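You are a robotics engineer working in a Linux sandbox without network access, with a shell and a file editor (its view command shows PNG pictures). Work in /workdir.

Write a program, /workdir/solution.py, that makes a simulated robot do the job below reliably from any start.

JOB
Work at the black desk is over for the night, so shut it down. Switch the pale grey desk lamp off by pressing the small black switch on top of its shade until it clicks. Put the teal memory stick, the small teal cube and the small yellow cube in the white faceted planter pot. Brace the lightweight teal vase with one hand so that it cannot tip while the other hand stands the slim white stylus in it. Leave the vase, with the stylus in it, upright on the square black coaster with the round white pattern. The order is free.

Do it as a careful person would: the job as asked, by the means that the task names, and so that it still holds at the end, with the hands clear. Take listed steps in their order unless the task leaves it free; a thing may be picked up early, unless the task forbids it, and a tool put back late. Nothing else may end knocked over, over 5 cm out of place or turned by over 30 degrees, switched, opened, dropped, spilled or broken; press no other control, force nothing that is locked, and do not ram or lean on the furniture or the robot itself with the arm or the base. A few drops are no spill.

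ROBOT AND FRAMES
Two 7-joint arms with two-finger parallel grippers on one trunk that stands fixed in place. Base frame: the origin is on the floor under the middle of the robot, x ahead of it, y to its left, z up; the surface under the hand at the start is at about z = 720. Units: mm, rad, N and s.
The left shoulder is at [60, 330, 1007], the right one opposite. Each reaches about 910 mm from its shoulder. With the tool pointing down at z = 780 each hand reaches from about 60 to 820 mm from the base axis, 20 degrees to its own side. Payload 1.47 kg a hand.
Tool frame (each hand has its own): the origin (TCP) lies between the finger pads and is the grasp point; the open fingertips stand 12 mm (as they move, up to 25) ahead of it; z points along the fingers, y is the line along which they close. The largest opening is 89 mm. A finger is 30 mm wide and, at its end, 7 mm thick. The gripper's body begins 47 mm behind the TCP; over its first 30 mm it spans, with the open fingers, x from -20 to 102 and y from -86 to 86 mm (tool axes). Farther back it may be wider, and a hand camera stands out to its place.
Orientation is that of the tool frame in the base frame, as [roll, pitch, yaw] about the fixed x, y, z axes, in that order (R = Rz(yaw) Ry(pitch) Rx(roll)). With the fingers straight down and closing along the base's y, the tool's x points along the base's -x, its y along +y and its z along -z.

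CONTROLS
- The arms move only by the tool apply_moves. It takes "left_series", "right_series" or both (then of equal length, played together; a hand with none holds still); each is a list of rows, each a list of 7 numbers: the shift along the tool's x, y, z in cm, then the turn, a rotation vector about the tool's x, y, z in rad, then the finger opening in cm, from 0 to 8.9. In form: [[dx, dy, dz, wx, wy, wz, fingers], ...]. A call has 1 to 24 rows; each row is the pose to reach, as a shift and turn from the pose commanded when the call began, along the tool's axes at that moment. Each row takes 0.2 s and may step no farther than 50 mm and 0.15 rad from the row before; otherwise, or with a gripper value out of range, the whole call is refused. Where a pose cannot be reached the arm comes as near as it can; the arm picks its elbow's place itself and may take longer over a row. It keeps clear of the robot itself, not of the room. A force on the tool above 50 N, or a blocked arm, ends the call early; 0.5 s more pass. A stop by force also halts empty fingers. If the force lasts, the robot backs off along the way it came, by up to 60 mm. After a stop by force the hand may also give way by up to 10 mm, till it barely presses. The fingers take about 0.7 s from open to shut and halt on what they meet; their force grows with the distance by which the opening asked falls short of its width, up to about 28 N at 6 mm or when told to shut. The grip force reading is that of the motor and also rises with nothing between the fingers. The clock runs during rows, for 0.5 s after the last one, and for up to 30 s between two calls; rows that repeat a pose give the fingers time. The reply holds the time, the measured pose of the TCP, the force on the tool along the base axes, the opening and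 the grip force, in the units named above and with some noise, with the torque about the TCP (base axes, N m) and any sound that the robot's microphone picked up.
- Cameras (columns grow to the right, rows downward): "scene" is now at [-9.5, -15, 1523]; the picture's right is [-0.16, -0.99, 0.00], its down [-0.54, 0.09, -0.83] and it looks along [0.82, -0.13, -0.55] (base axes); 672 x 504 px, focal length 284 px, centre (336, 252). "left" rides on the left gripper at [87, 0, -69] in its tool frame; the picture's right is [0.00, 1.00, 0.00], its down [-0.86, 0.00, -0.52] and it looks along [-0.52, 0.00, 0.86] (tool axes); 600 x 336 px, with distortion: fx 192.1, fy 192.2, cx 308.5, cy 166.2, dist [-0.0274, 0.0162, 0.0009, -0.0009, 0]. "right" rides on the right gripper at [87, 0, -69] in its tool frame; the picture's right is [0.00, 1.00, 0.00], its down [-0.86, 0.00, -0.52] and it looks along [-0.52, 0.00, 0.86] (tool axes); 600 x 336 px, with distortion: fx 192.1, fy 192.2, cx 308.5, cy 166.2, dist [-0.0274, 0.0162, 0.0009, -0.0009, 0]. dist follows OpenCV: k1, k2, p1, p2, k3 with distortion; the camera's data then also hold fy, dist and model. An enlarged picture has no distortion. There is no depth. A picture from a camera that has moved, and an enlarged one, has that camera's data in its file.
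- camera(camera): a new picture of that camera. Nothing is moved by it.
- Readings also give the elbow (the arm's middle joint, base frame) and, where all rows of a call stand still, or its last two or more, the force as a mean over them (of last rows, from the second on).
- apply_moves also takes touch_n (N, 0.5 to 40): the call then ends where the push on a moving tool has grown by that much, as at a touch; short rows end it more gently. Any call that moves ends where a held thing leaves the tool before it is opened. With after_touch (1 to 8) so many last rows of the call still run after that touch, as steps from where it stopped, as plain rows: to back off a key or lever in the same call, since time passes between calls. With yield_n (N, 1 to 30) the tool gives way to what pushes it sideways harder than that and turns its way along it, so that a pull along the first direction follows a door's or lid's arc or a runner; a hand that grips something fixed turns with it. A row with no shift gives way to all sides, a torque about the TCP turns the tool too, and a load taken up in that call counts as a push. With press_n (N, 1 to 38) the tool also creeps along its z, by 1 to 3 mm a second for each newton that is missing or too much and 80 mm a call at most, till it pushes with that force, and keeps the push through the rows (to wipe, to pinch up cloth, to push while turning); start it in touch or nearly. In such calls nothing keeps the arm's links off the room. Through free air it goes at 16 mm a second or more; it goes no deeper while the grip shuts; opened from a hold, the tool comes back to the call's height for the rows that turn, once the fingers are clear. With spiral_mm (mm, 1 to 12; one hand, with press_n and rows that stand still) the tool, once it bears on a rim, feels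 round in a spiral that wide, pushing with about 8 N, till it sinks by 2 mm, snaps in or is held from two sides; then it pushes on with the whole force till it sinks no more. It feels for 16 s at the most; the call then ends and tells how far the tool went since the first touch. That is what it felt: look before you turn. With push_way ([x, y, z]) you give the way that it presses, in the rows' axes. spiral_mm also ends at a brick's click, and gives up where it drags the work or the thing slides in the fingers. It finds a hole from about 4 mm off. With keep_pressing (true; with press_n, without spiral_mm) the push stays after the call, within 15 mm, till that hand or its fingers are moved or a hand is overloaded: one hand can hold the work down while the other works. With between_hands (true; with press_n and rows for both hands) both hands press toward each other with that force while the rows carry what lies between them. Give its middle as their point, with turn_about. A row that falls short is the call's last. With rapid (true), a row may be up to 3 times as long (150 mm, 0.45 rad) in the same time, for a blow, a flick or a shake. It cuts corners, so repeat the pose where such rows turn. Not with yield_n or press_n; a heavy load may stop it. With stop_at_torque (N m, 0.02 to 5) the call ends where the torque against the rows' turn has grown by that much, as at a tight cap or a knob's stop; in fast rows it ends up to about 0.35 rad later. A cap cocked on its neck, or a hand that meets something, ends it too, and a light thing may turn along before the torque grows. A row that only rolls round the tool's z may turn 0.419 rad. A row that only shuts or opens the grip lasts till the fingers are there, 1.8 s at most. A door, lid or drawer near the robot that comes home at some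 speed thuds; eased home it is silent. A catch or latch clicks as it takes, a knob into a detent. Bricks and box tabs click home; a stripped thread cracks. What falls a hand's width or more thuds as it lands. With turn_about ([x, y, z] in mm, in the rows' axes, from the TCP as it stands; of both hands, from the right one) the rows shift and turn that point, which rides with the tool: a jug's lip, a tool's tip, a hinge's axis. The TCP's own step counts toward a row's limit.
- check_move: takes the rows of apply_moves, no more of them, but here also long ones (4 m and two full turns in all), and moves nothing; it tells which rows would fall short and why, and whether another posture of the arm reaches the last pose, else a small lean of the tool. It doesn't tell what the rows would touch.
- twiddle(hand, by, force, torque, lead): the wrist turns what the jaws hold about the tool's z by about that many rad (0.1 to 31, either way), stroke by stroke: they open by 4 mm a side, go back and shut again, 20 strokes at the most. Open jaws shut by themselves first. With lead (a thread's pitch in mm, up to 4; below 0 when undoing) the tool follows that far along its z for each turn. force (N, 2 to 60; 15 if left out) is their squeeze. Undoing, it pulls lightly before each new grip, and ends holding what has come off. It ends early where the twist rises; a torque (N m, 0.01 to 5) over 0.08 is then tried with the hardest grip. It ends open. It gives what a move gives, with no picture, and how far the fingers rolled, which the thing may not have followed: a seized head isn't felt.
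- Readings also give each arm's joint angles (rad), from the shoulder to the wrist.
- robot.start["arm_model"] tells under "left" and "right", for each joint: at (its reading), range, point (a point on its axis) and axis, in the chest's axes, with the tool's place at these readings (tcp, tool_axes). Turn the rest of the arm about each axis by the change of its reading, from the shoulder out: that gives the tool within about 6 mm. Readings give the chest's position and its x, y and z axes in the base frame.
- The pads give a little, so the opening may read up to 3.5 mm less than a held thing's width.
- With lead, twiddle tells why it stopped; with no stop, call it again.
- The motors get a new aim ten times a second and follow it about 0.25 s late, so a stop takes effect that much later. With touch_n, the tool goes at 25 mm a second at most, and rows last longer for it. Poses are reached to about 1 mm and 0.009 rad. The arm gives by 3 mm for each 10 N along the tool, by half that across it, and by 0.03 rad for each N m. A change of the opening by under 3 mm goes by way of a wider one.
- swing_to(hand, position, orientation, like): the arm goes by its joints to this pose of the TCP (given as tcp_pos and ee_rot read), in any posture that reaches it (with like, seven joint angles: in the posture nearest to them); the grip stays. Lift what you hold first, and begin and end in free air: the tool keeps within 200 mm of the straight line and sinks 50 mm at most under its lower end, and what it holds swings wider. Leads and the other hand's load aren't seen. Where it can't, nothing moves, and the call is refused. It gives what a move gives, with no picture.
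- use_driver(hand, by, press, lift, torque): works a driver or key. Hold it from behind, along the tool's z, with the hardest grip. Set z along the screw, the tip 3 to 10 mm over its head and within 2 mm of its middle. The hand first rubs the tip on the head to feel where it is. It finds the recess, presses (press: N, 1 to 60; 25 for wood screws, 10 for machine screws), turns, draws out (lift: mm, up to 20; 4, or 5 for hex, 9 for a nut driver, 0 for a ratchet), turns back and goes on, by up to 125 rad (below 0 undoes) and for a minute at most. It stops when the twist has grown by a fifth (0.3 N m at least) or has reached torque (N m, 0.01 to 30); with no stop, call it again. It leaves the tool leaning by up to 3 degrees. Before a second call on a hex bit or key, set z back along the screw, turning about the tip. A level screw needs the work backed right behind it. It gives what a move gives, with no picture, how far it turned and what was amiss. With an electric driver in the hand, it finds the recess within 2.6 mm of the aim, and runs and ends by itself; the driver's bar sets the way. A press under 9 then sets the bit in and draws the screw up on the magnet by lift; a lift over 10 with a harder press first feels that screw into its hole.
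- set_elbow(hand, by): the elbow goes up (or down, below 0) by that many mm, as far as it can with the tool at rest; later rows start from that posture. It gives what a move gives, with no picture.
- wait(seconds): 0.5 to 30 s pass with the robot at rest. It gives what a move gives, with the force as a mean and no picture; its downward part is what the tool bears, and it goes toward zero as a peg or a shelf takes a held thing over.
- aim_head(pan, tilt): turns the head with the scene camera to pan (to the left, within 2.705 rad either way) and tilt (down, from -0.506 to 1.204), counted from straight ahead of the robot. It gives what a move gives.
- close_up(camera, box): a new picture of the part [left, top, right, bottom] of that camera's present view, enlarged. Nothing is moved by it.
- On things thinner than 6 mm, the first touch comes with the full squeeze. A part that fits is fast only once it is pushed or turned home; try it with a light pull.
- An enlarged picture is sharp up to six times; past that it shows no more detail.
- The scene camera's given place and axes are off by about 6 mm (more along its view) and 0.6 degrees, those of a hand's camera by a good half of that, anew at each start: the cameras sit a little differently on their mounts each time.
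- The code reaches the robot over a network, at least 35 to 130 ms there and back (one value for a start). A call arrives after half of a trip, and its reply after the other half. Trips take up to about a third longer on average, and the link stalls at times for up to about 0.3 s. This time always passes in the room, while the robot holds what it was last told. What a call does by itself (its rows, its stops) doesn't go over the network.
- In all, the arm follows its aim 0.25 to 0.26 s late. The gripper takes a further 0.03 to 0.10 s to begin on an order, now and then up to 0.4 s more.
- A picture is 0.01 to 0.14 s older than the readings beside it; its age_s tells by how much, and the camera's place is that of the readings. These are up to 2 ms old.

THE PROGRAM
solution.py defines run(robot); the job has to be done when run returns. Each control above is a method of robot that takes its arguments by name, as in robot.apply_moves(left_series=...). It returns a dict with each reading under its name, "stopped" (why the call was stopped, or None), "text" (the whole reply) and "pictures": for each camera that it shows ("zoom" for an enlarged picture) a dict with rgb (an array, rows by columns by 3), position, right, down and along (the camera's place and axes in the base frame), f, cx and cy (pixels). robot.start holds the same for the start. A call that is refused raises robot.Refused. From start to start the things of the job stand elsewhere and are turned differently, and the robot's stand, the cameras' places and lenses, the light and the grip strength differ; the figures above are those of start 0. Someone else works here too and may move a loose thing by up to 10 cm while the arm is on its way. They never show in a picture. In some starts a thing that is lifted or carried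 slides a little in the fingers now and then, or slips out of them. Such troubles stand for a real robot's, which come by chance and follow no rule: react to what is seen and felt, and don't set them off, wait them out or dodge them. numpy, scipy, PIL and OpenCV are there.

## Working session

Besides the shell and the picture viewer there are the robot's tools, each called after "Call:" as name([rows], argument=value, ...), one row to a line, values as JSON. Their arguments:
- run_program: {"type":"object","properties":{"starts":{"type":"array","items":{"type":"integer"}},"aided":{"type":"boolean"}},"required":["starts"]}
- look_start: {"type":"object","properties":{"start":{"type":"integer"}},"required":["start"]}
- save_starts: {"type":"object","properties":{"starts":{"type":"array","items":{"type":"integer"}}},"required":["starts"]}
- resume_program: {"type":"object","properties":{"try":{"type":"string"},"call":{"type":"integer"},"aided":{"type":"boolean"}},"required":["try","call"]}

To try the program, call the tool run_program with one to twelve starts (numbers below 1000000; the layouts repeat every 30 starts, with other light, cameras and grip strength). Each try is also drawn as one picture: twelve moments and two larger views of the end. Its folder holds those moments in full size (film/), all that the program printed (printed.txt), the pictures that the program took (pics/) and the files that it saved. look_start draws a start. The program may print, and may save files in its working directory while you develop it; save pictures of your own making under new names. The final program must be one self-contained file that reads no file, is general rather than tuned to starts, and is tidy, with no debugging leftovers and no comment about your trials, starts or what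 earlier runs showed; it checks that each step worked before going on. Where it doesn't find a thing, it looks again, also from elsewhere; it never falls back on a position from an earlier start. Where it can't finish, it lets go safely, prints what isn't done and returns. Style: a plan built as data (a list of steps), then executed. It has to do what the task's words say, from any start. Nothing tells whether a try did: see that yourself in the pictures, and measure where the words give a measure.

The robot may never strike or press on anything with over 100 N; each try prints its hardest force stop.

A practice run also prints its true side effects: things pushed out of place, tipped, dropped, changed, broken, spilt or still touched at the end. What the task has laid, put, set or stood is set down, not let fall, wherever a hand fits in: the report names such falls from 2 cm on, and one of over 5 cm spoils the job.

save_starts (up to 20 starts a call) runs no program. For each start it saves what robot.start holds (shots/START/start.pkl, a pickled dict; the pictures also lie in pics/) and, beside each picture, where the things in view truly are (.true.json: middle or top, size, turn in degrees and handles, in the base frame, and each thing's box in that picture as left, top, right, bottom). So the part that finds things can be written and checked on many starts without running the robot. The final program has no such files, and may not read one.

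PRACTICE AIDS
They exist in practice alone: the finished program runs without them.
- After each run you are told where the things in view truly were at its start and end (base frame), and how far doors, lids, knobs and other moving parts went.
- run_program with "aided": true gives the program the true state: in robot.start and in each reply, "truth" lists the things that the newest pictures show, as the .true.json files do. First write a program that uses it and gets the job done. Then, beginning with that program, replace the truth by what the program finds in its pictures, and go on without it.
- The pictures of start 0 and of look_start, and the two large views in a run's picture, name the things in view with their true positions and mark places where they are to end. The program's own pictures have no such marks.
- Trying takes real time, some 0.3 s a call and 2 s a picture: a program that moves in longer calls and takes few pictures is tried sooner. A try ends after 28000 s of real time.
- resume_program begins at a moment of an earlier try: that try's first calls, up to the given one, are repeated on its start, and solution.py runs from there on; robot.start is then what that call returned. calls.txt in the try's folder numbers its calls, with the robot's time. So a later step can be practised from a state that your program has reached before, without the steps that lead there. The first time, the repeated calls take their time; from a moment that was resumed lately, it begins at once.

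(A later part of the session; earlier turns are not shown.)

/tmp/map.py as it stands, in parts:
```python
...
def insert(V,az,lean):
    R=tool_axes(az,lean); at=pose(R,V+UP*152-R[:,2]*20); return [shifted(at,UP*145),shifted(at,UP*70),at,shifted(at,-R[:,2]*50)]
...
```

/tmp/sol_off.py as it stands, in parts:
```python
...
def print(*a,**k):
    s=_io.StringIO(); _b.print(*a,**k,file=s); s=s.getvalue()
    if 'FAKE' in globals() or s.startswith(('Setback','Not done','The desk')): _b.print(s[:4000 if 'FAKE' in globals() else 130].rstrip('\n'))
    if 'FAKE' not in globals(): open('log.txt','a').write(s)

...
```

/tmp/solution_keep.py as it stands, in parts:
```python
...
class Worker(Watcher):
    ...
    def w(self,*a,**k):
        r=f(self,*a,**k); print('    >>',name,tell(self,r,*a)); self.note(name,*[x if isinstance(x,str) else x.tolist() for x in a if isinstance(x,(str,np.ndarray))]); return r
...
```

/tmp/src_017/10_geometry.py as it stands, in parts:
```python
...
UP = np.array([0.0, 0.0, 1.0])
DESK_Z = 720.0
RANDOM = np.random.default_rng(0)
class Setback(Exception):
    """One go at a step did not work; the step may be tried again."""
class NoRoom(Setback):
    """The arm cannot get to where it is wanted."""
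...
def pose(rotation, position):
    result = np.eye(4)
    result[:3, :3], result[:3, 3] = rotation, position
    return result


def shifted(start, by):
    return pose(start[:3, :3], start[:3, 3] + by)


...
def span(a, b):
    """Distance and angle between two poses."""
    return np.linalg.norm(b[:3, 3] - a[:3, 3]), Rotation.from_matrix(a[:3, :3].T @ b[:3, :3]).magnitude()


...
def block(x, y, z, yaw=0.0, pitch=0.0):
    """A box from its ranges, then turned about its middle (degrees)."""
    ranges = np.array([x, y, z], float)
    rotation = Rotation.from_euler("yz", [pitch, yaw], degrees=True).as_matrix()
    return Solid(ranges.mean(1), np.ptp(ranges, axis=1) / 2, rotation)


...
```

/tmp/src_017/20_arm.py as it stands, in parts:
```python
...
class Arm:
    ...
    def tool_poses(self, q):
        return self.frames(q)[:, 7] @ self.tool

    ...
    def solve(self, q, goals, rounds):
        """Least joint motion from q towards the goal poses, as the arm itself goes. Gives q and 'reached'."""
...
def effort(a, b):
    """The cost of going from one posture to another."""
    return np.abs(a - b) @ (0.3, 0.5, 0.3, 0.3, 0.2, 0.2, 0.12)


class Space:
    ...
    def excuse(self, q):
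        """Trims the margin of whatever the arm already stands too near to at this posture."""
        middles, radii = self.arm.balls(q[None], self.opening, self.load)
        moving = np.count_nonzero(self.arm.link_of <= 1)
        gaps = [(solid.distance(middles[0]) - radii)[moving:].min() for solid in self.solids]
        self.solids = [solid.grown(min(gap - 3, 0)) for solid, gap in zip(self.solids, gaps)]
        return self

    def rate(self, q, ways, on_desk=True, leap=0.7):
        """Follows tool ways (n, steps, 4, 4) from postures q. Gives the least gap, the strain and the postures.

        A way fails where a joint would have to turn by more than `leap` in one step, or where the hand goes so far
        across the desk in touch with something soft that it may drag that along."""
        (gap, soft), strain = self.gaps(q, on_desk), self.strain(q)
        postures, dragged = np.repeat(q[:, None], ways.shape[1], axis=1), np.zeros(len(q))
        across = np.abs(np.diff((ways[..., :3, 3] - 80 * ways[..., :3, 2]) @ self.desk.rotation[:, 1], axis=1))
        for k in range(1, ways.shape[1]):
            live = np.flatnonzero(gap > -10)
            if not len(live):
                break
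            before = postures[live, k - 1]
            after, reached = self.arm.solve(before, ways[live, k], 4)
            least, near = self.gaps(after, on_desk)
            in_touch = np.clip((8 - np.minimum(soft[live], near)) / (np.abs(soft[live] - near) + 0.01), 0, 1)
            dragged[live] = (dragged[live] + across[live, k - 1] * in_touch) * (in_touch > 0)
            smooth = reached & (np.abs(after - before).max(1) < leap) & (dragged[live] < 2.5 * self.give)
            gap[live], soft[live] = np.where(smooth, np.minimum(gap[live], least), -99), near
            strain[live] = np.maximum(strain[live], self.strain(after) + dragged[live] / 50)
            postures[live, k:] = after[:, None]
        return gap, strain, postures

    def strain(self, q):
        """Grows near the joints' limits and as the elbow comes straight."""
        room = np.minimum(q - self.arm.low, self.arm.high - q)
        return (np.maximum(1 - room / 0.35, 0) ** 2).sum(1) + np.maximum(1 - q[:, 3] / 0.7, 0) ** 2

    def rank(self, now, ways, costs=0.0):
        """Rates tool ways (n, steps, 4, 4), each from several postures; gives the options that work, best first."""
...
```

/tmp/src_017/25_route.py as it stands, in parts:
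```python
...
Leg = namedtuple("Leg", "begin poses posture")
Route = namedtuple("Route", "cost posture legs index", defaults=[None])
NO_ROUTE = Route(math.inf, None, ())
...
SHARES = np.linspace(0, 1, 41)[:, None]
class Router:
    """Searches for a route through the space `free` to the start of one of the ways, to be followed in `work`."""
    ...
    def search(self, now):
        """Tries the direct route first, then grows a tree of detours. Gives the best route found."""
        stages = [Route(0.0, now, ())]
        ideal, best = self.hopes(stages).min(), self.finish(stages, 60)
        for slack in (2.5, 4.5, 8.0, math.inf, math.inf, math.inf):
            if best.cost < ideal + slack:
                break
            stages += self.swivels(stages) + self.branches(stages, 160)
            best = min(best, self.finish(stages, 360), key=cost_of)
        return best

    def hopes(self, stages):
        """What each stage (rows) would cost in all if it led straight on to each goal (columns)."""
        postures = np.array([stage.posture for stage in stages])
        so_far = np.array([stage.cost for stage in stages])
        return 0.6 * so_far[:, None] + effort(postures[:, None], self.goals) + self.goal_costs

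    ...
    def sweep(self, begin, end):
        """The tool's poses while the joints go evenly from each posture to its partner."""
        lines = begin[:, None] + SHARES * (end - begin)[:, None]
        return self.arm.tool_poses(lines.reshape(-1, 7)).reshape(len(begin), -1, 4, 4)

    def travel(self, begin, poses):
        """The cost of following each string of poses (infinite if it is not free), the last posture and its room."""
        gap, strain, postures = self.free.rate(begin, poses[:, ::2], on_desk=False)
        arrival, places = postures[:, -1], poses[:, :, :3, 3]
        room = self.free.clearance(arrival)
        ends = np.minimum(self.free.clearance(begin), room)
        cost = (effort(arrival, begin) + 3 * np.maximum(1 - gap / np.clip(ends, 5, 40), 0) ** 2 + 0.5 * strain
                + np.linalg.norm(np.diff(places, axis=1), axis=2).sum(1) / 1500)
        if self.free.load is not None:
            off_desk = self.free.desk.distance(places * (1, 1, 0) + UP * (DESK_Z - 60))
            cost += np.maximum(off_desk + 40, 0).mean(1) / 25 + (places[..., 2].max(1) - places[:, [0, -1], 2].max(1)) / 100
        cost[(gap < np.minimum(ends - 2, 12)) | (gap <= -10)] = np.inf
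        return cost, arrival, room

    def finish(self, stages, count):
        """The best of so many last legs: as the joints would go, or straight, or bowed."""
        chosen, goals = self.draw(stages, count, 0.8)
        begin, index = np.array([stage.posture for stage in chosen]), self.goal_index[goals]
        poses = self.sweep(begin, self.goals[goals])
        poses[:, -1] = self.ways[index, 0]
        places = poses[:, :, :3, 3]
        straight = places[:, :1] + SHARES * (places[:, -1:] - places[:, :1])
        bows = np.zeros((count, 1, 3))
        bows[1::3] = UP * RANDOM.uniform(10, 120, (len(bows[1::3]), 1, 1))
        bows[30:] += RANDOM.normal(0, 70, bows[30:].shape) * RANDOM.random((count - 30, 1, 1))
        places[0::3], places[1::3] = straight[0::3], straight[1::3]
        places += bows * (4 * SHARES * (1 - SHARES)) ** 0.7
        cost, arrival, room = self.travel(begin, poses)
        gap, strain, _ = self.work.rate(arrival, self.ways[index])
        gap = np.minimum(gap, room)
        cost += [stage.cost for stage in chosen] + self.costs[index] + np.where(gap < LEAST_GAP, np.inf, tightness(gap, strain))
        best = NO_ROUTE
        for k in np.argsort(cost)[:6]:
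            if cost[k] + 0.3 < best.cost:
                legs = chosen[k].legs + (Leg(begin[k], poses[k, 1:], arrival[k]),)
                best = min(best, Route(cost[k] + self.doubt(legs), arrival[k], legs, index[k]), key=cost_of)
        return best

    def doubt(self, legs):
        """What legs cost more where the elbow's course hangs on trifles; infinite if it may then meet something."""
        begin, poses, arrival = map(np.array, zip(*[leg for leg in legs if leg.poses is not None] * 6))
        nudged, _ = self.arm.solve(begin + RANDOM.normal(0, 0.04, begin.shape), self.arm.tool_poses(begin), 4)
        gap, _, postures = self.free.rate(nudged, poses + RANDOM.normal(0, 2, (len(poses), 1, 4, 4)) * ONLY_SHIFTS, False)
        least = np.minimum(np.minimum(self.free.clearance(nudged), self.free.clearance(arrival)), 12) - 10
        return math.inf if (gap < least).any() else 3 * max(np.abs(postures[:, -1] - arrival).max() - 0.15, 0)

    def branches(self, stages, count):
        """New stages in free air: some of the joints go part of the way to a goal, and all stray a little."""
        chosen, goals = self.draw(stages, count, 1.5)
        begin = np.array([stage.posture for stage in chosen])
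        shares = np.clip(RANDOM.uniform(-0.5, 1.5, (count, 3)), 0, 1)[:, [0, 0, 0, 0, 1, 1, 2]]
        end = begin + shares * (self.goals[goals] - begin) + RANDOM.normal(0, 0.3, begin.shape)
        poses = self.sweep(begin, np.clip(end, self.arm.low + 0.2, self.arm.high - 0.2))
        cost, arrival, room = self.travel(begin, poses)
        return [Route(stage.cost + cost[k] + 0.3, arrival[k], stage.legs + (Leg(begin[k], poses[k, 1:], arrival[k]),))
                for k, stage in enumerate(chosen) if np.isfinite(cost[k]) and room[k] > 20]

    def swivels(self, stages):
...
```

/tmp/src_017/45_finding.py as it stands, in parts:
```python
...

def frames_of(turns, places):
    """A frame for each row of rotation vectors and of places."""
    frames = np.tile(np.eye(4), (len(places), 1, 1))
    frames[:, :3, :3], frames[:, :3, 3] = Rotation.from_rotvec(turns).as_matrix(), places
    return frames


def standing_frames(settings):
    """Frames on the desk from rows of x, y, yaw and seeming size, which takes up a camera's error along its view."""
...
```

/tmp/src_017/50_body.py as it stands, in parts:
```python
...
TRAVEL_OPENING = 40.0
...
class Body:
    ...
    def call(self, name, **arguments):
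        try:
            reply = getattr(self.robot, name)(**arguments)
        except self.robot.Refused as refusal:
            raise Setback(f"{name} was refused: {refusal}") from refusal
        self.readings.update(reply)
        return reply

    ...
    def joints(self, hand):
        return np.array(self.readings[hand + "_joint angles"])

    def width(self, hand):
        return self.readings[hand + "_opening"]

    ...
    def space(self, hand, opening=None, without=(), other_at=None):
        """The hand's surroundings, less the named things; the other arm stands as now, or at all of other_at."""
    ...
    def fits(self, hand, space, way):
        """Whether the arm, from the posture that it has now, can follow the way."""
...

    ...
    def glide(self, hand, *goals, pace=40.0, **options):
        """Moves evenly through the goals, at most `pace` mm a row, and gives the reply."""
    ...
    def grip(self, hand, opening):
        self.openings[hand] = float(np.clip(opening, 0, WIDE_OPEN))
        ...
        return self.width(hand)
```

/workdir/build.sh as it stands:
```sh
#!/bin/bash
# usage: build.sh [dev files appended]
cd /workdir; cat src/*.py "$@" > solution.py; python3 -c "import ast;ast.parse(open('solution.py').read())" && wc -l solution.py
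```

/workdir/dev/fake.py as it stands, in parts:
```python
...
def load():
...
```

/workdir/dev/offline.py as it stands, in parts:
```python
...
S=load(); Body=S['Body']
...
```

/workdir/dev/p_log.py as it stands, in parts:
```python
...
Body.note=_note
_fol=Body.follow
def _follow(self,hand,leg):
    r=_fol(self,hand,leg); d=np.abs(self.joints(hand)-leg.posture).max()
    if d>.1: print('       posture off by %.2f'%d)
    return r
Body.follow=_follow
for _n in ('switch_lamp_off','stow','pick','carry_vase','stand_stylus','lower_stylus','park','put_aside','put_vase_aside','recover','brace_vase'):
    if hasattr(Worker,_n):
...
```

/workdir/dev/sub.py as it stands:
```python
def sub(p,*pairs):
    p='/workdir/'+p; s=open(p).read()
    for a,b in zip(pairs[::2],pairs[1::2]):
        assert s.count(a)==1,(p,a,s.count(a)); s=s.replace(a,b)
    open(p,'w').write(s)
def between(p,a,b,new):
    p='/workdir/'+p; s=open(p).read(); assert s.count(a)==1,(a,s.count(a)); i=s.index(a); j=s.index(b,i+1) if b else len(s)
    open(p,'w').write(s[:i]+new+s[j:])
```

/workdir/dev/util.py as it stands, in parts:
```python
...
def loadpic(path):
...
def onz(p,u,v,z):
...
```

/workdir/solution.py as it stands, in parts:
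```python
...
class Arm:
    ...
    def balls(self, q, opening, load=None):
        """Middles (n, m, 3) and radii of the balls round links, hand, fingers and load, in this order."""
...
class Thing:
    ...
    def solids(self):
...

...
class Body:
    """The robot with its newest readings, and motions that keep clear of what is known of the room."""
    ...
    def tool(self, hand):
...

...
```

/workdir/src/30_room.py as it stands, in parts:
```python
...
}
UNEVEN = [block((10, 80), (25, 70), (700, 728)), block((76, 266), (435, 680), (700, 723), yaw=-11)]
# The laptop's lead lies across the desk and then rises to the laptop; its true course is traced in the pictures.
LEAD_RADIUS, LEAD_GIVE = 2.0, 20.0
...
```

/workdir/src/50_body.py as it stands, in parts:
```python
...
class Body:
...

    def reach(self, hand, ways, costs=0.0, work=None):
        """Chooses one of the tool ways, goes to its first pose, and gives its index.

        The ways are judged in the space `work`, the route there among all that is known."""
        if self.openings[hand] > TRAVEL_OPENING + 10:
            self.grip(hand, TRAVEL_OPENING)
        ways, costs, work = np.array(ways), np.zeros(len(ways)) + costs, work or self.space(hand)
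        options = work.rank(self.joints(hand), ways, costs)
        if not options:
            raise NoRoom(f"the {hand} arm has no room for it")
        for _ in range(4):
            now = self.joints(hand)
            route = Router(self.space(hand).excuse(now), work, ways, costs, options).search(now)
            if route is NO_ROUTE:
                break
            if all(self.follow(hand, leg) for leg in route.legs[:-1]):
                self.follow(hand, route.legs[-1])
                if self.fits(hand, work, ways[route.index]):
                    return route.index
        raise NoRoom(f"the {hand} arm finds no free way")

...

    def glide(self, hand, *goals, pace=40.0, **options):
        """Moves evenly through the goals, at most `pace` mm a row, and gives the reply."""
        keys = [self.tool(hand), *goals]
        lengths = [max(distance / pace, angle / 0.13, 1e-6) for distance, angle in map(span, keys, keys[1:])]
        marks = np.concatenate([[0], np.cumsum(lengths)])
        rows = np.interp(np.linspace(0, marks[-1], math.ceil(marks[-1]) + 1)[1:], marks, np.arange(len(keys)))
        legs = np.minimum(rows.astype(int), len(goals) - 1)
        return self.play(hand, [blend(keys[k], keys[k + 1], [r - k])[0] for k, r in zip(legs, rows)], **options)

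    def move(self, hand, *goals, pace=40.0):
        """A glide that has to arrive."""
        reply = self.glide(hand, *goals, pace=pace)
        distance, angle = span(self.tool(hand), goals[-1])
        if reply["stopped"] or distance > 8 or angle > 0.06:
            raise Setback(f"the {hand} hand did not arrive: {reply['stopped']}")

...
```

View /tmp/a.png

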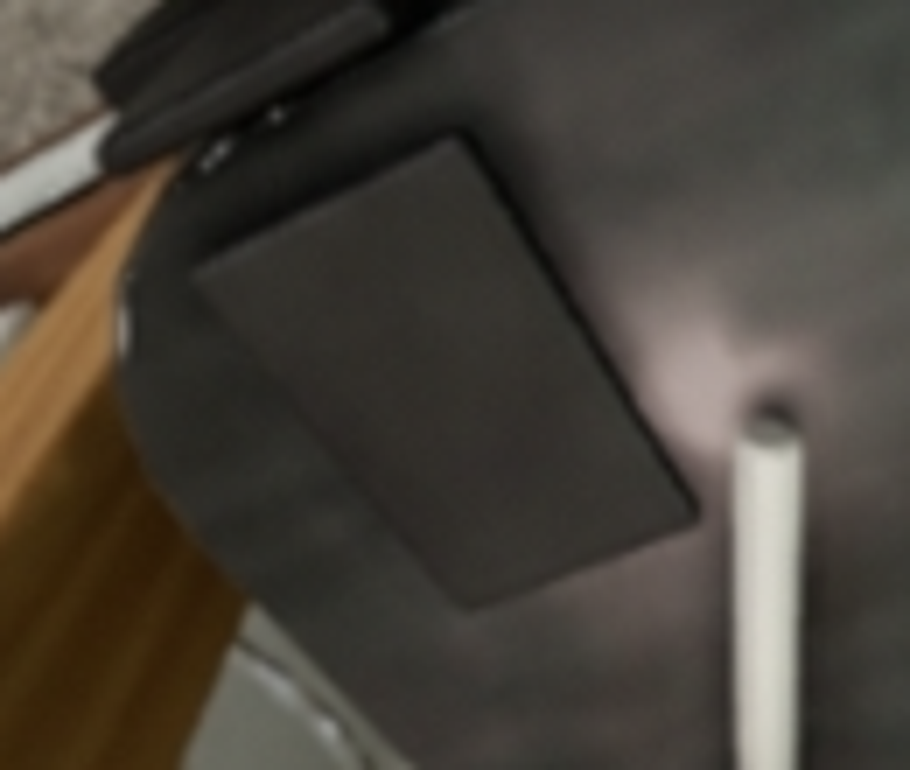

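```bash
cd /workdir && grep -n -B6 -A3 "out of reach" runs/026_start195/log.txt | cut -c1-260; python3 - <<'EOF'
import sys,json,glob,numpy as np
sys.path.insert(0,'dev')
from util import *
from scipy.spatial.transform import Rotation as R
fs=[f for f in sorted(glob.glob('runs/026_start196/pics/*.png')) if '/000_' not in f]
st=[json.loads(x) for x in open('runs/026_start196/state.jsonl')]
s=[x for x in st if x['pic']==24][0]
p=loadpic(fs[23]); p['position']=p['position']+R.from_euler('xyz',s['right_ee_rot']).apply([1.8,1.8,-1.2])
for u,v in ((457,135),(700,520),(470,610),(190,272)):
    print((onz(p,200+u/7,70+v/7,726)-(280,-345,0)).round(1))
EOF
cat off.sh; sed -n 1,200p dev/fake.py 2>/dev/null | head -150; ls dev
```

```text
156-  [109] t=288.9 (0+3s) apply l5 [429.6, -127.1, 829.4] F=[-0.1, 0.3, 0.2] w=88.7 q=[2.6, -1.6, -1.9, 2.4, -0.2, -0.4, -1.5]  
157-  [110] camera left pic 27
158-    >> seen_in_vase (np.False_, [])
159-Setback: the stylus is not to be seen in the vase.
160-== recover
161-  [111] t=290.3 (0+2s) apply r1 [383.3, -201.0, 879.5] F=[-0.14, -0.15, -0.19] w=88.6 q=[1.0, -0.3, -0.2, 3.1, -2.2, 1.2, 2.8]  
162:  [112] t=291.3 (0+2s) apply r5 [365.3, -200.7, 886.9] F=[0.3, -0.2, -0.4] w=88.6 q=[0.7, -0.4, 0.2, 3.2, -2.1, 1.1, 2.8]  ['right hand out of reach, approached as far as the arm can: row 2 (row 2: the arm would meet the robo']
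163-  [113] t=292.0 (0+1s) apply l1 [429.7, -127.2, 829.6] F=[0.26, 0.15, -0.16] w=88.7 q=[2.6, -1.6, -1.9, 2.4, -0.2, -0.4, -1.5]  
164-  [114] t=293.6 (0+3s) apply l5 [417.5, -59.3, 843.6] F=[-0.6, 0.0, -0.7] w=88.7 q=[2.4, -1.6, -1.9, 2.5, -0.3, -0.4, -1.5]  
165-== park left
[  9.7  70.4 726. ]
[ 67.2  70.9 726. ]
[ 67.6  33.9 726. ]
[  9.9  33.1 726. ]
#!/bin/bash
# offline plan check on two cores: off.sh starts...
cd /workdir; export OMP_NUM_THREADS=1 OPENBLAS_NUM_THREADS=1; A=(); B=(); k=0
for s in "$@"; do if (( k++ % 2 )); then A+=($s); else B+=($s); fi; done
python3 -W ignore dev/offline.py "${A[@]}" > /tmp/a.txt 2>&1 & python3 -W ignore dev/offline.py "${B[@]}" > /tmp/b.txt 2>&1; wait
cat /tmp/a.txt /tmp/b.txt | sort -n | cut -c1-330
"A kinematic stand-in for the robot, to try plans offline."
import os,pickle,json,numpy as np,time
from scipy.spatial.transform import Rotation
WID={'test cube':21,'memory stick':17,'stylus':8,'printed vase':83}
class Fake:
    class Refused(Exception): pass
    def __init__(s,start,S,verbose=True):
        s.start=pickle.load(open(f'/workdir/shots/{start%30}/start.pkl','rb')); s.S=S; s.v=verbose
        s.arms={h:S['Arm'](h,s.start) for h in ('left','right')}; s.t=0; s.n=0; s.hold={'left':None,'right':None}; s.hook=None; s.swings=0; s.ax={}; s.rng=np.random.default_rng(start); s.trouble=start>=30; s.moves=2; s.slips=1
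        s.T=json.load(open(f'/workdir/shots/{start%30}/pics/000_scene.true.json'))['things']
        for c in ('right','left'):
            s.T+=[t for t in json.load(open(f'/workdir/shots/{start%30}/pics/000_{c}.true.json'))['things'] if t['name'] not in [u['name'] for u in s.T]]
        s.start['truth']=json.loads(json.dumps(s.T)); s.r=dict(s.start)
    def _set(s,h,q):
        T=s.arms[h].tool_poses(q[None])[0]
        s.r[h+'_joint angles']=list(q); s.r[h+'_tcp_pos']=list(T[:3,3]); s.r[h+'_ee_rot']=list(Rotation.from_matrix(T[:3,:3]).as_euler('xyz'))
        if s.hold[h]:
            for (t,c),a in zip(s.hold[h],s.ax[h]):
                t['centre']=list(T[:3,:3]@c+T[:3,3]); a=T[:3,:3]@a; t['yaw']=np.degrees(np.arctan2(a[1],a[0]))
        if s.hook: s.hook(h,q)
    def _rep(s,**k): s.n+=1; return dict(s.r,stopped=None,text='click' if 0 else '',pictures=k.get('p',{}),time=round(s.t,1),truth=json.loads(json.dumps(s.T)))
    def swing_to(s,hand,position,orientation,like):
        d=np.abs(np.array(like)-s.r[hand+'_joint angles']).max(); s.t+=.6+d*1.2; s.swings+=1
        s._set(hand,np.array(like)); return s._rep()
    def apply_moves(s,**k):
        for h in s.arms:
            rows=k.get(h+'_series')
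            if not rows: continue
            q=np.array(s.r[h+'_joint angles']);T0=s.arms[h].tool_poses(q[None])[0]; s.t+=.5+.2*len(rows); prev=np.zeros(6)
            for row in rows:
                assert np.linalg.norm(np.array(row[:3])-prev[:3])<=5 and (Rotation.from_rotvec(prev[3:]).inv()*Rotation.from_rotvec(row[3:6])).magnitude()<=.15,'row too long'; prev=np.array(row[:6])
                T=T0@s.S['pose'](Rotation.from_rotvec(row[3:6]).as_matrix(),np.array(row[:3])*10)
                q,ok=s.arms[h].solve(q[None],T,8);q=q[0]
                if not ok[0]: print('  FALLS SHORT',h,np.round(T[:3,3]),q.round(2))
                if not s.hold[h]: s.r[h+'_opening']=row[6]*10
                elif row[6]>0: s.hold[h]=None; s.r[h+'_opening']=row[6]*10
                s._set(h,q)
            if rows[-1][6]==0 and not s.hold[h] and len(rows)==1:
                c=[(max(0,np.linalg.norm((T[:3,3]-t['centre'])[:2])-{'stylus':60,'memory stick':15}.get(t['name'],0)),i) for i,t in enumerate(s.T) if t['name'] in WID and abs(T[2,3]-t['centre'][2])<60]
                c=[(abs(d)-20*(s.T[i]['name']=='printed vase'),i) for d,i in c if abs(d)<20]
                if c:
                    t=s.T[min(c)[1]]; ts=[t]+[u for u in s.T if t['name']=='printed vase' and u['name']=='stylus' and u['centre'][2]>770 and h=='right']
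                    s.hold[h]=[(u,T[:3,:3].T@(u['centre']-T[:3,3])) for u in ts]; s.r[h+'_opening']=WID[t['name']]
                    if t['name']=='printed vase': s.r[h+'_opening']=83 if T[2,3]<800 else 68
                    if t['name']=='memory stick' and abs(np.cos(np.radians(t['yaw']))*T[0,1]+np.sin(np.radians(t['yaw']))*T[1,1])>.7: s.r[h+'_opening']=53
                    s.ax[h]=[T[:3,:3].T@[np.cos(np.radians(u['yaw'])),np.sin(np.radians(u['yaw'])),0] for u in ts]
            if s.trouble and len(rows)>8:
                if s.hold[h] and s.slips and s.hold[h][0][0]['name']!='printed vase' and s.rng.random()<.12 and not 'touch_n' in k:
                    t=s.hold[h][0][0]; s.hold[h]=None; s.r[h+'_opening']=0; s.slips-=1; t['centre'][2]=724; s.shove(t,60,'slip'); return dict(s._rep(),stopped='the held thing left the tool')
                near=[t for t in s.T if t['name'] in (*WID,'coaster','printed planter') and 50<np.linalg.norm(T[:3,3]-t['centre'])<150 and s.loose(t)]
                if near and s.moves and s.rng.random()<.25 and not 'touch_n' in k: s.moves-=1; s.shove(near[s.rng.integers(len(near))],100,'move')
        return s._rep()
    def loose(s,t):
        return all(t is not u for h in s.hold.values() for u,_ in h or []) and all(u is t or np.hypot(*np.subtract(u['centre'],t['centre'])[:2])>25 for u in s.T)
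    def shove(s,t,by,what):
        S=s.S; w=s.worker; name={'printed vase':'vase','printed planter':'planter','test cube':'teal cube'}.get(t['name'],t['name']); r={'vase':50,'planter':48,'coaster':60,'stylus':10}.get(name,25)
        others=w.in_room(S['FURNITURE'].values())+[x for u in s.T if u is not t for n in [{'printed vase':'vase','printed planter':'planter','test cube':'teal cube'}.get(u['name'],u['name'])] if n in S['KINDS'] for x in S['Thing'](n,S['at_height'](u['centre'],720),np.radians(u['yaw'])).solids()]
        for _ in range(200):
            c=np.array(t['centre'])+S['heading'](s.rng.uniform(0,7))*s.rng.uniform(.4,1)*by; P=np.array([S['at_height'](c,725)+k*S['heading'](np.radians(t['yaw']))*(name=='stylus') for k in (-83,-40,0,40,83)])
            L=S['carry'](np.linalg.inv(w.desk_frame),P)
            if S['gap_to'](others,P).min()>r+8 and L[:,:2].min()>r*.7 and L[:,0].max()<430 and L[:,1].max()<500:
                print(what,name,np.round(t['centre'][:2]),np.round(c[:2])); t['centre']=list(c); return
    def camera(s,camera): return s._rep(p={camera:s.start['pictures'][camera]})
    def __getattr__(s,n):
        return lambda **k: s._rep()
def load():
    S={'FAKE':1}; exec(compile(open(os.environ.get('SOL','/workdir/solution.py')).read(),'solution.py','exec'),S); return S
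c4.py
cc2.py
data.py
fake.py
hand.py
k0.py
k1.py
lg.sh
links.py
mkres.py
near.py
o30.py
offline.py
p1.py
p2.py
p3.py
p4.py
p5.py
p6.py
p7.py
p_cmp.py
p_log.py
p_res.py
p_truth.py
pics.py
post.py
sub.py
util.py
v1.py
v2.py
v3.py
v4.py
v5.py
w1.py
w10.py
w2.py
w3.py
w4.py
w5.py
w6.py
w7.py
w8.py
w9.py
why.py
```

```bash
cd /workdir && cat dev/offline.py dev/p_truth.py; grep -n "== pick stylus" -A14 runs/026_start186/log.txt | sed 's/q=\[[^]]*\]//' | cut -c1-200
```

```text
import sys,io,os,time,contextlib,traceback; sys.path.insert(0,'/workdir/dev'); os.chdir('/tmp')
from fake import *
S=load(); Body=S['Body']
def one(s,verbose):
    S['RANDOM']=np.random.default_rng(s); f=Fake(s,S); W=[]; init=S['Watcher'].__init__
    def i2(self,r): init(self,r); W.append(self); f.worker=self
    S['Watcher'].__init__=i2; low={}; stage=[{}]
    def hook(h,q):
        w=W[0]; old=w.readings; w.readings={**old,**f.r}
        sp=w.space(h,max(f.r[h+'_opening'],1),without=list(w.things)+['lamp cap','vase']); sp.load=None; soft=sp.soft; sp.soft=[]
        g=sp.gaps(q[None],True)[0][0]; m,r=w.arms[h].balls(q[None],f.r[h+'_opening']); lead=(S['gap_to'](soft,m)-r).min(); w.readings=old
        T=w.arms[h].tool_poses(q[None])[0]; y=(T[:3,3]-80*T[:3,2])@w.desk_frame[:3,1]; run,y0=stage[0].get(h,(0,y)); run=(run+abs(y-y0))*(lead<4); stage[0][h]=(run,y); low['drag']=max(low.get('drag',0),run)
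        if g<8:
            gg={n:float((so.moved(w.desk_frame).distance(m[0])-r)[6:].min()) for n,so in S['FURNITURE'].items()}; n=min(gg,key=gg.get)
            print('   TIGHT',h,round(g),np.round(f.r[h+'_tcp_pos']),n,round(gg[n]))
        low['gap']=min(low.get('gap',99),g); low['lead']=min(low.get('lead',99),lead); low['strain']=max(low.get('strain',0),sp.strain(q[None])[0])
    f.hook=hook; out=io.StringIO(); t=time.time(); res='ok'
    try:
        with contextlib.redirect_stdout(sys.stdout if verbose else out): S['run'](f)
    except Exception as e:
        res=repr(e)+' '+' '.join(x.name for x in traceback.extract_tb(e.__traceback__)[1:] if x.name!='_w')
        if verbose: traceback.print_exc()
    S['Watcher'].__init__=init; o=out.getvalue()
    print(s,res,'sim %.0f cpu %.0f calls %d swings %d'%(f.t,time.time()-t,f.n,f.swings),{k:round(float(v),1) for k,v in low.items()},'short',o.count('FALLS'),[l[14:] for l in o.split('\n') if l.startswith(('== carry','== put_'))][:-1],[l for l in o.split('\n') if l and l[0] not in ' =' and not l.startswith(('desk','cubes','The desk'))],flush=True)
    open(f'/tmp/off{s}.txt','w').write(o)
a=sys.argv[1:]; v='-v' in a
for s in [int(x) for x in a if x!='-v']: one(s,v)

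# ---- truth-backed sight (practice only)
import sys as _sys
_TN={'memory stick':'memory stick','printed planter':'planter','printed vase':'vase','stylus':'stylus','coaster':'coaster'}
def _truth(self):
    out={}; cubes=[t for t in self.readings.get('truth',[]) if t['name']=='test cube']
    for t in self.readings.get('truth',[]):
        if t['name'] in _TN: out[_TN[t['name']]]=t
    if not hasattr(self,'_cubes'):
        v=self.head; y=[]
        for t in cubes:
            u,w=v.pixels(t['centre']).astype(int); c=v.rgb[w-5:w+6,u-5:u+6]; y.append((c[...,0]-c[...,1]).mean())
        self._cubes=['teal cube','yellow cube'] if y[0]<y[1] else ['yellow cube','teal cube']; print('cubes',self._cubes)
    if len(cubes)==2: out.update(zip(self._cubes,cubes))
    self._last={**getattr(self,'_last',{}),**out}
    return self._last
def _thing(self,name):
    t=_truth(self)[name]; return Thing(name,at_height(t['centre'],DESK_Z),radians(t['yaw']))
def _glance(self,hand,name):
    self.call('camera',camera=hand); self.note('spot',hand,name)
    for n in ('vase','planter',name):
        if n in self.things and not (self.held['right'] and self.held['right'].name==n): self.things[n]=_thing(self,n)
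    return self.things[name]
def _survey(self,view=None):
    pts=carry(self.desk_frame,np.vstack([WORK_AREA,WORK_AREA+UP*60]))
    self.call('close_up',camera='scene',box=self.head.box(pts)); self.note('survey')
    T=_truth(self); self.things={}
    for n in KINDS:
        if n in T:
            home={'stylus':'vase'}.get(n,'planter')
            if n in PINCHES and apart(T[n]['centre'],T[home]['centre'])<35: self.stowed.add(n); self.offered.add(n)
            else: self.things[n]=_thing(self,n); self.stowed.discard(n); self.offered.discard(n)
def _desk(self):
    T={t['name']:t for t in self.readings['truth']}; _truth(self)
    if 'masking tape roll' in T:
        t=T['masking tape roll']; R=about(UP,radians(t['yaw']+90)); self.desk_frame=pose(R,t['centre']-R@[525,-615,1080])@pose(np.eye(3),[280,-395,0])
    else: self.desk_frame=pose(np.eye(3),[280,-595,0])
    self.move_desk(self.desk_frame); self.lead=self.lead+self.desk_frame[:3,1]*1.5
    print('desk',self.desk_frame[:3,3])
def _sight_switch(self,guess):
    p=carry(self.tool('right'),(87,0,-69)); return [(p,unit(carry(self.desk_frame,SWITCH_PLACE)-p))]
def _glow(self):
    self.call('camera',camera='right'); self.note('glow'); self._g=getattr(self,'_g',1)*0.5; return self._g
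def _seen_in(self,name):
    self.call('camera',camera='right'); self.note('inplanter',name); T=_truth(self); print('    ',T[name],T['planter']['centre']); return apart(T[name]['centre'],T['planter']['centre'])<32
def _seen_vase(self,view):
    self.note('invase'); T=_truth(self); print('    ',T['stylus'],T['vase']); return apart(T['stylus']['centre'],T['vase']['centre'])<20
def _sight_stylus(self,tip,down):
    self.call('camera',camera='left'); self.note('hanging',tip.tolist(),down.tolist()); T=_truth(self)
    c=carry(np.linalg.inv(self.tool('right')),T['stylus']['centre']); c[1]=0
    grip=tip-down*(STYLUS_HALF+PINCHES['stylus'].asides[0]); d=unit(c-grip); t=c+d*STYLUS_HALF
    print('    ',T['stylus'],'tip',tip.round(1),'->',t.round(1))
    return at_height(T['vase']['centre'],DESK_Z+VASE_HEIGHT),t,d
def _slide(self):
    h=self.held['right']; c=carry(np.linalg.inv(self.tool('right')),_truth(self)[h.name]['centre']); m=carry(h.frame,KINDS[h.name].solids[0].middle)
    print('     in hand',c.round(1),'thought',m.round(1),_truth(self)[h.name]['tilt']); return (c-m)[0] if h.name=='memory stick' else 0.0
Watcher.glance=_glance; Watcher.calibrate=lambda *a:None; Watcher.survey=_survey; Watcher.find_desk=_desk; Watcher.sight_switch=_sight_switch; Watcher.align_desk=lambda s,p:None
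Watcher.lamp_glow=_glow; Watcher.seen_in_planter=_seen_in; Watcher.seen_in_vase=_seen_vase; Watcher.sight_stylus=_sight_stylus; Watcher.slide_in_hand=_slide

Watcher.overview=lambda s:None; Watcher.align_head=lambda s,v:setattr(s,"head_aligned",True)
Watcher.scan=lambda self,hand,names:_survey(self)
128:== pick stylus  
129-  [85] t=240.7 (4+12s) apply r20 [328.2, -148.3, 820.4] F=[-0.1, 0.8, -1.0] w=26.7   
130-  [86] camera right pic 25
131-       seek vase 0.01       seek planter 0.21       seek stylus 1.00    >> glance stylus [339.0, -229.0] 94 lead y [3.0, 3.0, 6.0, 3.0, 3.0, 2.0, -1.0]
132-  [87] t=244.6 (2+7s) apply r4 [333.1, -160.8, 762.7] F=[0.7, -0.9, -0.1] w=26.7   
133-  [88] t=246.8 (0+6s) apply r7 [335.1, -161.6, 747.5] F=[0.5, 0.9, 0.0] w=26.7  stopped in row 7 (right hand): the force on the tool changed by as much as was asked; the commanded pose now l 
134-  [89] t=247.6 (0+3s) apply r1 [334.9, -162.0, 748.9] F=[0.0, 0.6, 0.1] w=26.7   
135-  [90] t=248.6 (0+4s) apply r1 [334.9, -162.0, 748.9] F=[-0.34, 0.04, 0.42] w=8.4   
136-  [91] t=249.9 (0+5s) apply r4 [334.7, -162.5, 783.7] F=[0.0, 0.2, 0.3] w=8.4   
137-  [92] t=256.0 (3+16s) apply r14 [471.0, -34.2, 1018.7] F=[-0.2, -0.2, -0.1] w=8.4   
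138-== brace_vase 
139-  [93] t=257.3 (0+5s) apply l1 [327.1, 330.3, 1229.5] F=[0.03, -0.07, 0.0] w=40.4   
140-  [94] t=263.7 (4+16s) apply l20 [438.9, 56.1, 828.3] F=[0.1, -0.2, 1.0] w=40.4   
141-  [95] t=264.9 (0+3s) apply l1 [437.8, 56.7, 828.6] F=[0.13, 0.14, -0.2] w=88.9   
142-  [96] camera left pic 26
```

```bash
cd /workdir && python3 - <<'EOF'
import sys; sys.path.insert(0,'dev')
from sub import *
sub('dev/offline.py',"""        if g<8:
""","""        if f.hold[h] and f.hold[h][0][0]['name']!='printed vase':
            t=f.hold[h][0][0]; c=np.array(t['centre']); e=S['carry'](np.linalg.inv(w.desk_frame),c)[:2].min(); key='S' if t['name']=='stylus' else 'C'
            c0=stage[0].get(id(t),c); stage[0][id(t)]=c; low[key]=low.get(key,0)+np.linalg.norm(c-c0)*np.clip(1-e/(40+.6*(c[2]-720)),0,1)
        if stage[0].get('route'):
            tall=[x for n in ('vase','planter') if n in w.things for x in w.things[n].solids()]
            oh='left' if h=='right' else 'right'; om,orr=w.arms[oh].balls(np.array(f.r[oh+'_joint angles'])[None],f.r[oh+'_opening'])
            if np.linalg.norm(T[:3,3]-stage[0]['route'][0])>50 and np.linalg.norm(T[:3,3]-stage[0]['route'][1])>50:
                low['tall']=min(low.get('tall',99),(S['gap_to'](tall,m)-r).min()); low['arm']=min(low.get('arm',99),S['ball_gaps'](m,r,om,orr)[0])
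        if g<8:
""","""    f.hook=hook;""","""    fol=Body.follow
    def f2(self,hand,leg):
        stage[0]['route']=leg.poses is not None and (self.tool(hand)[:3,3],leg.poses[-1,:3,3])
        try: return fol(self,hand,leg)
        finally: stage[0]['route']=None
    Body.follow=f2
    f.hook=hook;""","""    S['Watcher'].__init__=init;""","""    Body.follow=fol; S['Watcher'].__init__=init;""","round(float(v),1) for k,v in low","round(float(v)) for k,v in low")
EOF
./build.sh dev/p_log.py dev/p_truth.py && cp solution.py /tmp/sol_base.py; cp -r src /tmp/src_026; SOL=/tmp/sol_base.py ./off.sh 16 5 7 6 9 12 14 11 3 15 2>&1 | tail -20
```

```text
2097 solution.py
3 ok sim 165 cpu 43 calls 108 swings 0 {'drag': 0, 'gap': 15, 'lead': 12, 'strain': 1, 'tall': 41, 'arm': 84, 'C': 0, 'S': 179} short 0 [] []
5 ok sim 192 cpu 61 calls 123 swings 0 {'drag': 13, 'gap': 17, 'lead': -8, 'strain': 0, 'tall': 17, 'arm': 42, 'C': 44, 'S': 204} short 0 ['[ 440. -110.  720.]'] []
6 ok sim 187 cpu 51 calls 121 swings 0 {'drag': 0, 'gap': 18, 'lead': 11, 'strain': 0, 'tall': 27, 'arm': 99, 'C': 0, 'S': 59} short 0 ['[475. -10. 720.]'] []
7 ok sim 166 cpu 52 calls 108 swings 0 {'drag': 0, 'gap': 15, 'lead': 4, 'strain': 0, 'tall': 31, 'arm': 27, 'C': 42, 'S': 157} short 0 [] []
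9 ok sim 182 cpu 53 calls 122 swings 0 {'drag': 0, 'gap': 11, 'lead': 17, 'strain': 0, 'tall': 20, 'arm': 95, 'C': 16, 'S': 92} short 0 ['[320. -60. 720.]'] []
11 ok sim 211 cpu 59 calls 127 swings 0 {'drag': 3, 'gap': 11, 'lead': 4, 'strain': 0, 'tall': 37, 'arm': 99, 'C': 45, 'S': 175} short 0 ['[ 440. -145.  720.]'] []
12 ok sim 199 cpu 57 calls 123 swings 0 {'drag': 0, 'gap': 13, 'lead': 5, 'strain': 0, 'tall': 15, 'arm': 76, 'C': 0, 'S': 301} short 0 ['[370. -45. 720.]'] []
14 ok sim 185 cpu 51 calls 121 swings 0 {'drag': 0, 'gap': 12, 'lead': 14, 'strain': 0, 'tall': 34, 'arm': 86, 'C': 56, 'S': 63} short 0 ['[ 440. -345.  720.]'] []
15 ok sim 195 cpu 41 calls 123 swings 1 {'drag': 0, 'gap': 15, 'lead': 10, 'strain': 0, 'tall': 23, 'arm': 21, 'C': 60, 'S': 375} short 0 ['[335. -60. 720.]'] []
16 ok sim 194 cpu 56 calls 122 swings 0 {'drag': 0, 'gap': 16, 'lead': 8, 'strain': 1, 'tall': 12, 'arm': 93, 'C': 0, 'S': 128} short 0 ['[370. -95. 720.]'] []
```

```bash
cd /workdir && python3 - <<'EOF'
import sys; sys.path.insert(0,'dev')
from sub import *
between('src/20_arm.py','    def rate(self, q, ways, on_desk=True, leap=0.7):','    def strain(self, q):','''    def trace(self, q, ways, on_desk=True, leap=0.7):
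        """Follows tool ways (n, steps, 4, 4) from postures q. Gives the gaps at each step, the strain and the postures.

        A way fails where a joint would have to turn by more than `leap` in one step, or where the hand goes so far
        across the desk in touch with something soft that it may drag that along."""
        (gap, soft), strain, dragged = self.gaps(q, on_desk), self.strain(q), np.zeros(len(q))
        gaps, postures = (np.repeat(first[:, None], ways.shape[1], axis=1) for first in (gap, q))
        across = np.abs(np.diff((ways[..., :3, 3] - 80 * ways[..., :3, 2]) @ self.desk.rotation[:, 1], axis=1))
        for k in range(1, ways.shape[1]):
            live = np.flatnonzero(gaps[:, k - 1] > -10)
            if not len(live):
                break
            before = postures[live, k - 1]
            after, reached = self.arm.solve(before, ways[live, k], 4)
            gap, near = self.gaps(after, on_desk)
            in_touch = np.clip((8 - np.minimum(soft[live], near)) / (np.abs(soft[live] - near) + 0.01), 0, 1)
            dragged[live] = (dragged[live] + across[live, k - 1] * in_touch) * (in_touch > 0)
            smooth = reached & (np.abs(after - before).max(1) < leap) & (dragged[live] < 2.5 * self.give)
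            gaps[live, k:], postures[live, k:], soft[live] = np.where(smooth, gap, -99)[:, None], after[:, None], near
            strain[live] = np.maximum(strain[live], self.strain(after) + dragged[live] / 50)
        return gaps, strain, postures

    def rate(self, q, ways, **options):
        """Like trace, but with the least gap of each way."""
        gaps, strain, postures = self.trace(q, ways, **options)
        return gaps.min(1), strain, postures

    def spill_risk(self, tools):
        """How likely the load is to end off the desk if it slips out at these poses of the tool."""
        middles = (tools @ np.append(self.load[:, :3].mean(0), 1))[..., :3]
        inside = (self.desk.half - np.abs((middles - self.desk.middle) @ self.desk.rotation))[..., :2].min(-1)
        return np.clip(1 - inside / (40 + 0.6 * (middles[..., 2] - DESK_Z)), 0, 1.5)

''')
between('src/25_route.py','    def travel(self, begin, poses):','    def finish(self, stages, count):','''    def travel(self, begin, poses):
        """The cost of following each string of poses (infinite if it is not free), the last posture and its room.

        A gap may be small only near an end that is cramped itself. A load is best kept low and far from the edges."""
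        poses = poses[:, ::2]
        gaps, strain, postures = self.free.trace(begin, poses, on_desk=False)
        steps = np.diff(poses, axis=1, prepend=poses[:, :1])
        shifts, turns = np.linalg.norm(steps[..., :3, 3], axis=2), np.linalg.norm(steps[..., :3, :3], axis=(2, 3))
        lengths = shifts + 50 * turns
        along = np.cumsum(lengths, axis=1)
        needed, wanted = (np.minimum(gaps[:, :1] + slope * along, gaps[:, -1:] + slope * (along[:, -1:] - along))
                          for slope in (0.08, 0.3))
        cost = (effort(postures[:, -1], begin) + 3 * np.maximum(1 - gaps / np.clip(wanted, 5, 40), 0).max(1) ** 2
                + 0.5 * strain + shifts.sum(1) / 1500)
        if self.free.load is not None:
            heights = poses[..., 2, 3]
            cost += (self.free.spill_risk(poses) * lengths).sum(1) / 30 + (heights.max(1) - heights[:, [0, -1]].max(1)) / 100
        cost[((gaps < np.minimum(needed - 2, 12)) | (gaps <= -10)).any(1)] = np.inf
        return cost, postures[:, -1], gaps[:, -1]

''')
sub('src/25_route.py','''        stages = [Route(0.0, now, ())]
        ideal, best = self.hopes(stages).min(), self.finish(stages, 60)
''','''        stages = [Route(0.0, now, ())]
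        ideal, best = self.hopes(stages).min(), self.finish(stages, 60)
        if self.free.load is not None and best.cost > ideal + 1.5:
            slides = self.slides(stages[0], 200)
            stages += slides
            best = min(best, self.finish(slides or stages, 360), key=cost_of)
''',"ONLY_SHIFTS, False)","ONLY_SHIFTS,\n                                          on_desk=False)",
'''        poses = self.sweep(begin, np.clip(end, self.arm.low + 0.2, self.arm.high - 0.2))
        cost, arrival, room = self.travel(begin, poses)
        return [Route(stage.cost + cost[k] + 0.3, arrival[k], stage.legs + (Leg(begin[k], poses[k, 1:], arrival[k]),))
                for k, stage in enumerate(chosen) if np.isfinite(cost[k]) and room[k] > 20]
''','''        return self.extend(chosen, self.sweep(begin, np.clip(end, self.arm.low + 0.2, self.arm.high - 0.2)), 20)

    def slides(self, stage, count):
        """New stages to which the load goes low over the desk, away from its edges."""
        tool = self.arm.tool_poses(stage.posture[None])[0]
        shifts = RANDOM.uniform((-40, -40, 0), (200, 200, 50), (count, 1, 3)) @ self.free.desk.rotation.T * SHARES
        turns = RANDOM.normal(0, 0.5, (count, 1, 1)) * SHARES * UP
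        poses = frames_of(turns.reshape(-1, 3), shifts.reshape(-1, 3) + tool[:3, 3]) @ pose(tool[:3, :3], 0 * UP)
        poses = poses.reshape(count, -1, 4, 4)
        safer = poses[self.free.spill_risk(shifted_up(poses[:, -1])) < 0.3]
        return self.extend([stage] * len(safer), safer, 12) if len(safer) else []

    def extend(self, stages, poses, least_room):
        """The stages that come of going on from each stage along its string of poses, where that is free."""
        begin = np.array([stage.posture for stage in stages])
        cost, arrival, room = self.travel(begin, poses)
        return [Route(stage.cost + cost[k] + 0.3, arrival[k], stage.legs + (Leg(begin[k], poses[k, 1:], arrival[k]),))
                for k, stage in enumerate(stages) if np.isfinite(cost[k]) and room[k] > least_room]
''','shifted_up(poses[:, -1])','pose(np.eye(3), 150 * UP) @ poses[:, -1]')
fo='''def frames_of(turns, places):
    """A frame for each row of rotation vectors and of places."""
    frames = np.tile(np.eye(4), (len(places), 1, 1))
    frames[:, :3, :3], frames[:, :3, 3] = Rotation.from_rotvec(turns).as_matrix(), places
    return frames


'''
sub('src/45_finding.py',fo,'')
sub('src/10_geometry.py','def shifted(start, by):',fo+'def shifted(start, by):')
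between('src/50_body.py','    def reach(self, hand, ways, costs=0.0, work=None):','    def glide(','''    def is_at(self, hand, goal):
        distance, angle = span(self.tool(hand), goal)
        return distance < 8 and angle < 0.06

    def reach(self, hand, ways, costs=0.0, work=None):
        """Chooses one of the tool ways, goes to its first pose, and gives its index.

        The ways are judged in the space `work`, the route there among all that is known."""
        opening = min(self.openings[hand], TRAVEL_OPENING)
        if opening and abs(self.width(hand) - opening) > 4:
            self.grip(hand, opening)
        ways, costs, work = np.array(ways), np.zeros(len(ways)) + costs, work or self.space(hand)
        options = work.rank(self.joints(hand), ways, costs)
        if not options:
            raise NoRoom(f"the {hand} arm has no room for it")
        for _ in range(4):
            now = self.joints(hand)
            route = Router(self.space(hand).excuse(now), work, ways, costs, options).search(now)
            if route is NO_ROUTE:
                break
            if all(self.follow(hand, leg) for leg in route.legs[:-1]):
                self.follow(hand, route.legs[-1])
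                if self.is_at(hand, ways[route.index, 0]) and self.fits(hand, work, ways[route.index]):
                    return route.index
        raise NoRoom(f"the {hand} arm finds no free way")

    def follow(self, hand, leg):
        """Goes one leg of a route, and tells whether the arm has come to stand as foreseen."""
        if leg.poses is None:
            self.call("swing_to", hand=hand, position=list(self.readings[hand + "_tcp_pos"]),
                      orientation=list(self.readings[hand + "_ee_rot"]), like=leg.posture.tolist())
        elif stop := self.glide(hand, *leg.poses)["stopped"]:
            raise Setback(f"the {hand} hand was stopped on its way: {stop}")
        return np.abs(self.joints(hand) - leg.posture).max() < 0.25 and (leg.poses is None or self.is_at(hand, leg.poses[-1]))

    def play(self, hand, poses, **options):
        """One row for each pose, in as few calls as may be; ends at a stop, or where a call falls short."""
        self.at_rest = False
        for k in range(0, len(poses), 24):
            part = np.array(poses[k:k + 24])
            rows = [[*(step[:3, 3] / 10).tolist(), *Rotation.from_matrix(step[:3, :3]).as_rotvec().tolist(),
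                     self.openings[hand] / 10] for step in np.linalg.inv(self.tool(hand)) @ part]
            reply = self.call("apply_moves", **{hand + "_series": rows}, **options)
            distance, angle = span(self.tool(hand), part[-1])
            if reply["stopped"] or distance > 8 or angle > 0.02:
                break
        return reply

''')
sub('src/50_body.py','''        reply = self.glide(hand, *goals, pace=pace)
        distance, angle = span(self.tool(hand), goals[-1])
        if reply["stopped"] or distance > 8 or angle > 0.06:
''','''        reply = self.glide(hand, *goals, pace=pace)
        if reply["stopped"] or not self.is_at(hand, goals[-1]):
''')
sub('src/30_room.py','''UNEVEN = [block((10, 80), (25, 70), (700, 728)), block((76, 266), (435, 680), (700, 723), yaw=-11)]
''','''CLAMP_PLATE = block((6, 72), (29, 75), (700, 726))
UNEVEN = [CLAMP_PLATE, block((76, 266), (435, 680), (700, 723), yaw=-11)]
''')
EOF
grep -n "shun_lead\|UNEVEN" src/*.py
```

```text
src/30_room.py:29:UNEVEN = [CLAMP_PLATE, block((76, 266), (435, 680), (700, 723), yaw=-11)]
src/60_skills.py:254:    def pinch_ways(self, thing, pinch, shun_lead=False):
src/60_skills.py:262:            if shun_lead and self.lead_gap(tool, pinch.width, opening) < 1:
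src/60_skills.py:264:            bump = gap_to(self.in_room(UNEVEN), tip) < 18 and pinch.above < 5
src/60_skills.py:286:    def pick(self, name, pinch, shun_lead):
src/60_skills.py:290:            return not (shun_lead and pinches_lead or self.under_lead(self.things[name], 0, way[-1] @ np.linalg.inv(way[2])))
src/60_skills.py:293:        _, above, tool, *way_out = self.approach("right", name, lambda thing: self.pinch_ways(thing, pinch, shun_lead),
src/60_skills.py:313:        for shun_lead, pinch in itertools.product((True, False), (PINCHES[name], *MAKESHIFT_PINCHES.get(name, ()))):
src/60_skills.py:315:                self.pick(name, pinch, shun_lead)
src/60_skills.py:330:        return np.minimum(gap_to(self.in_room(UNEVEN), points), self.gap_to_lead(points))
```

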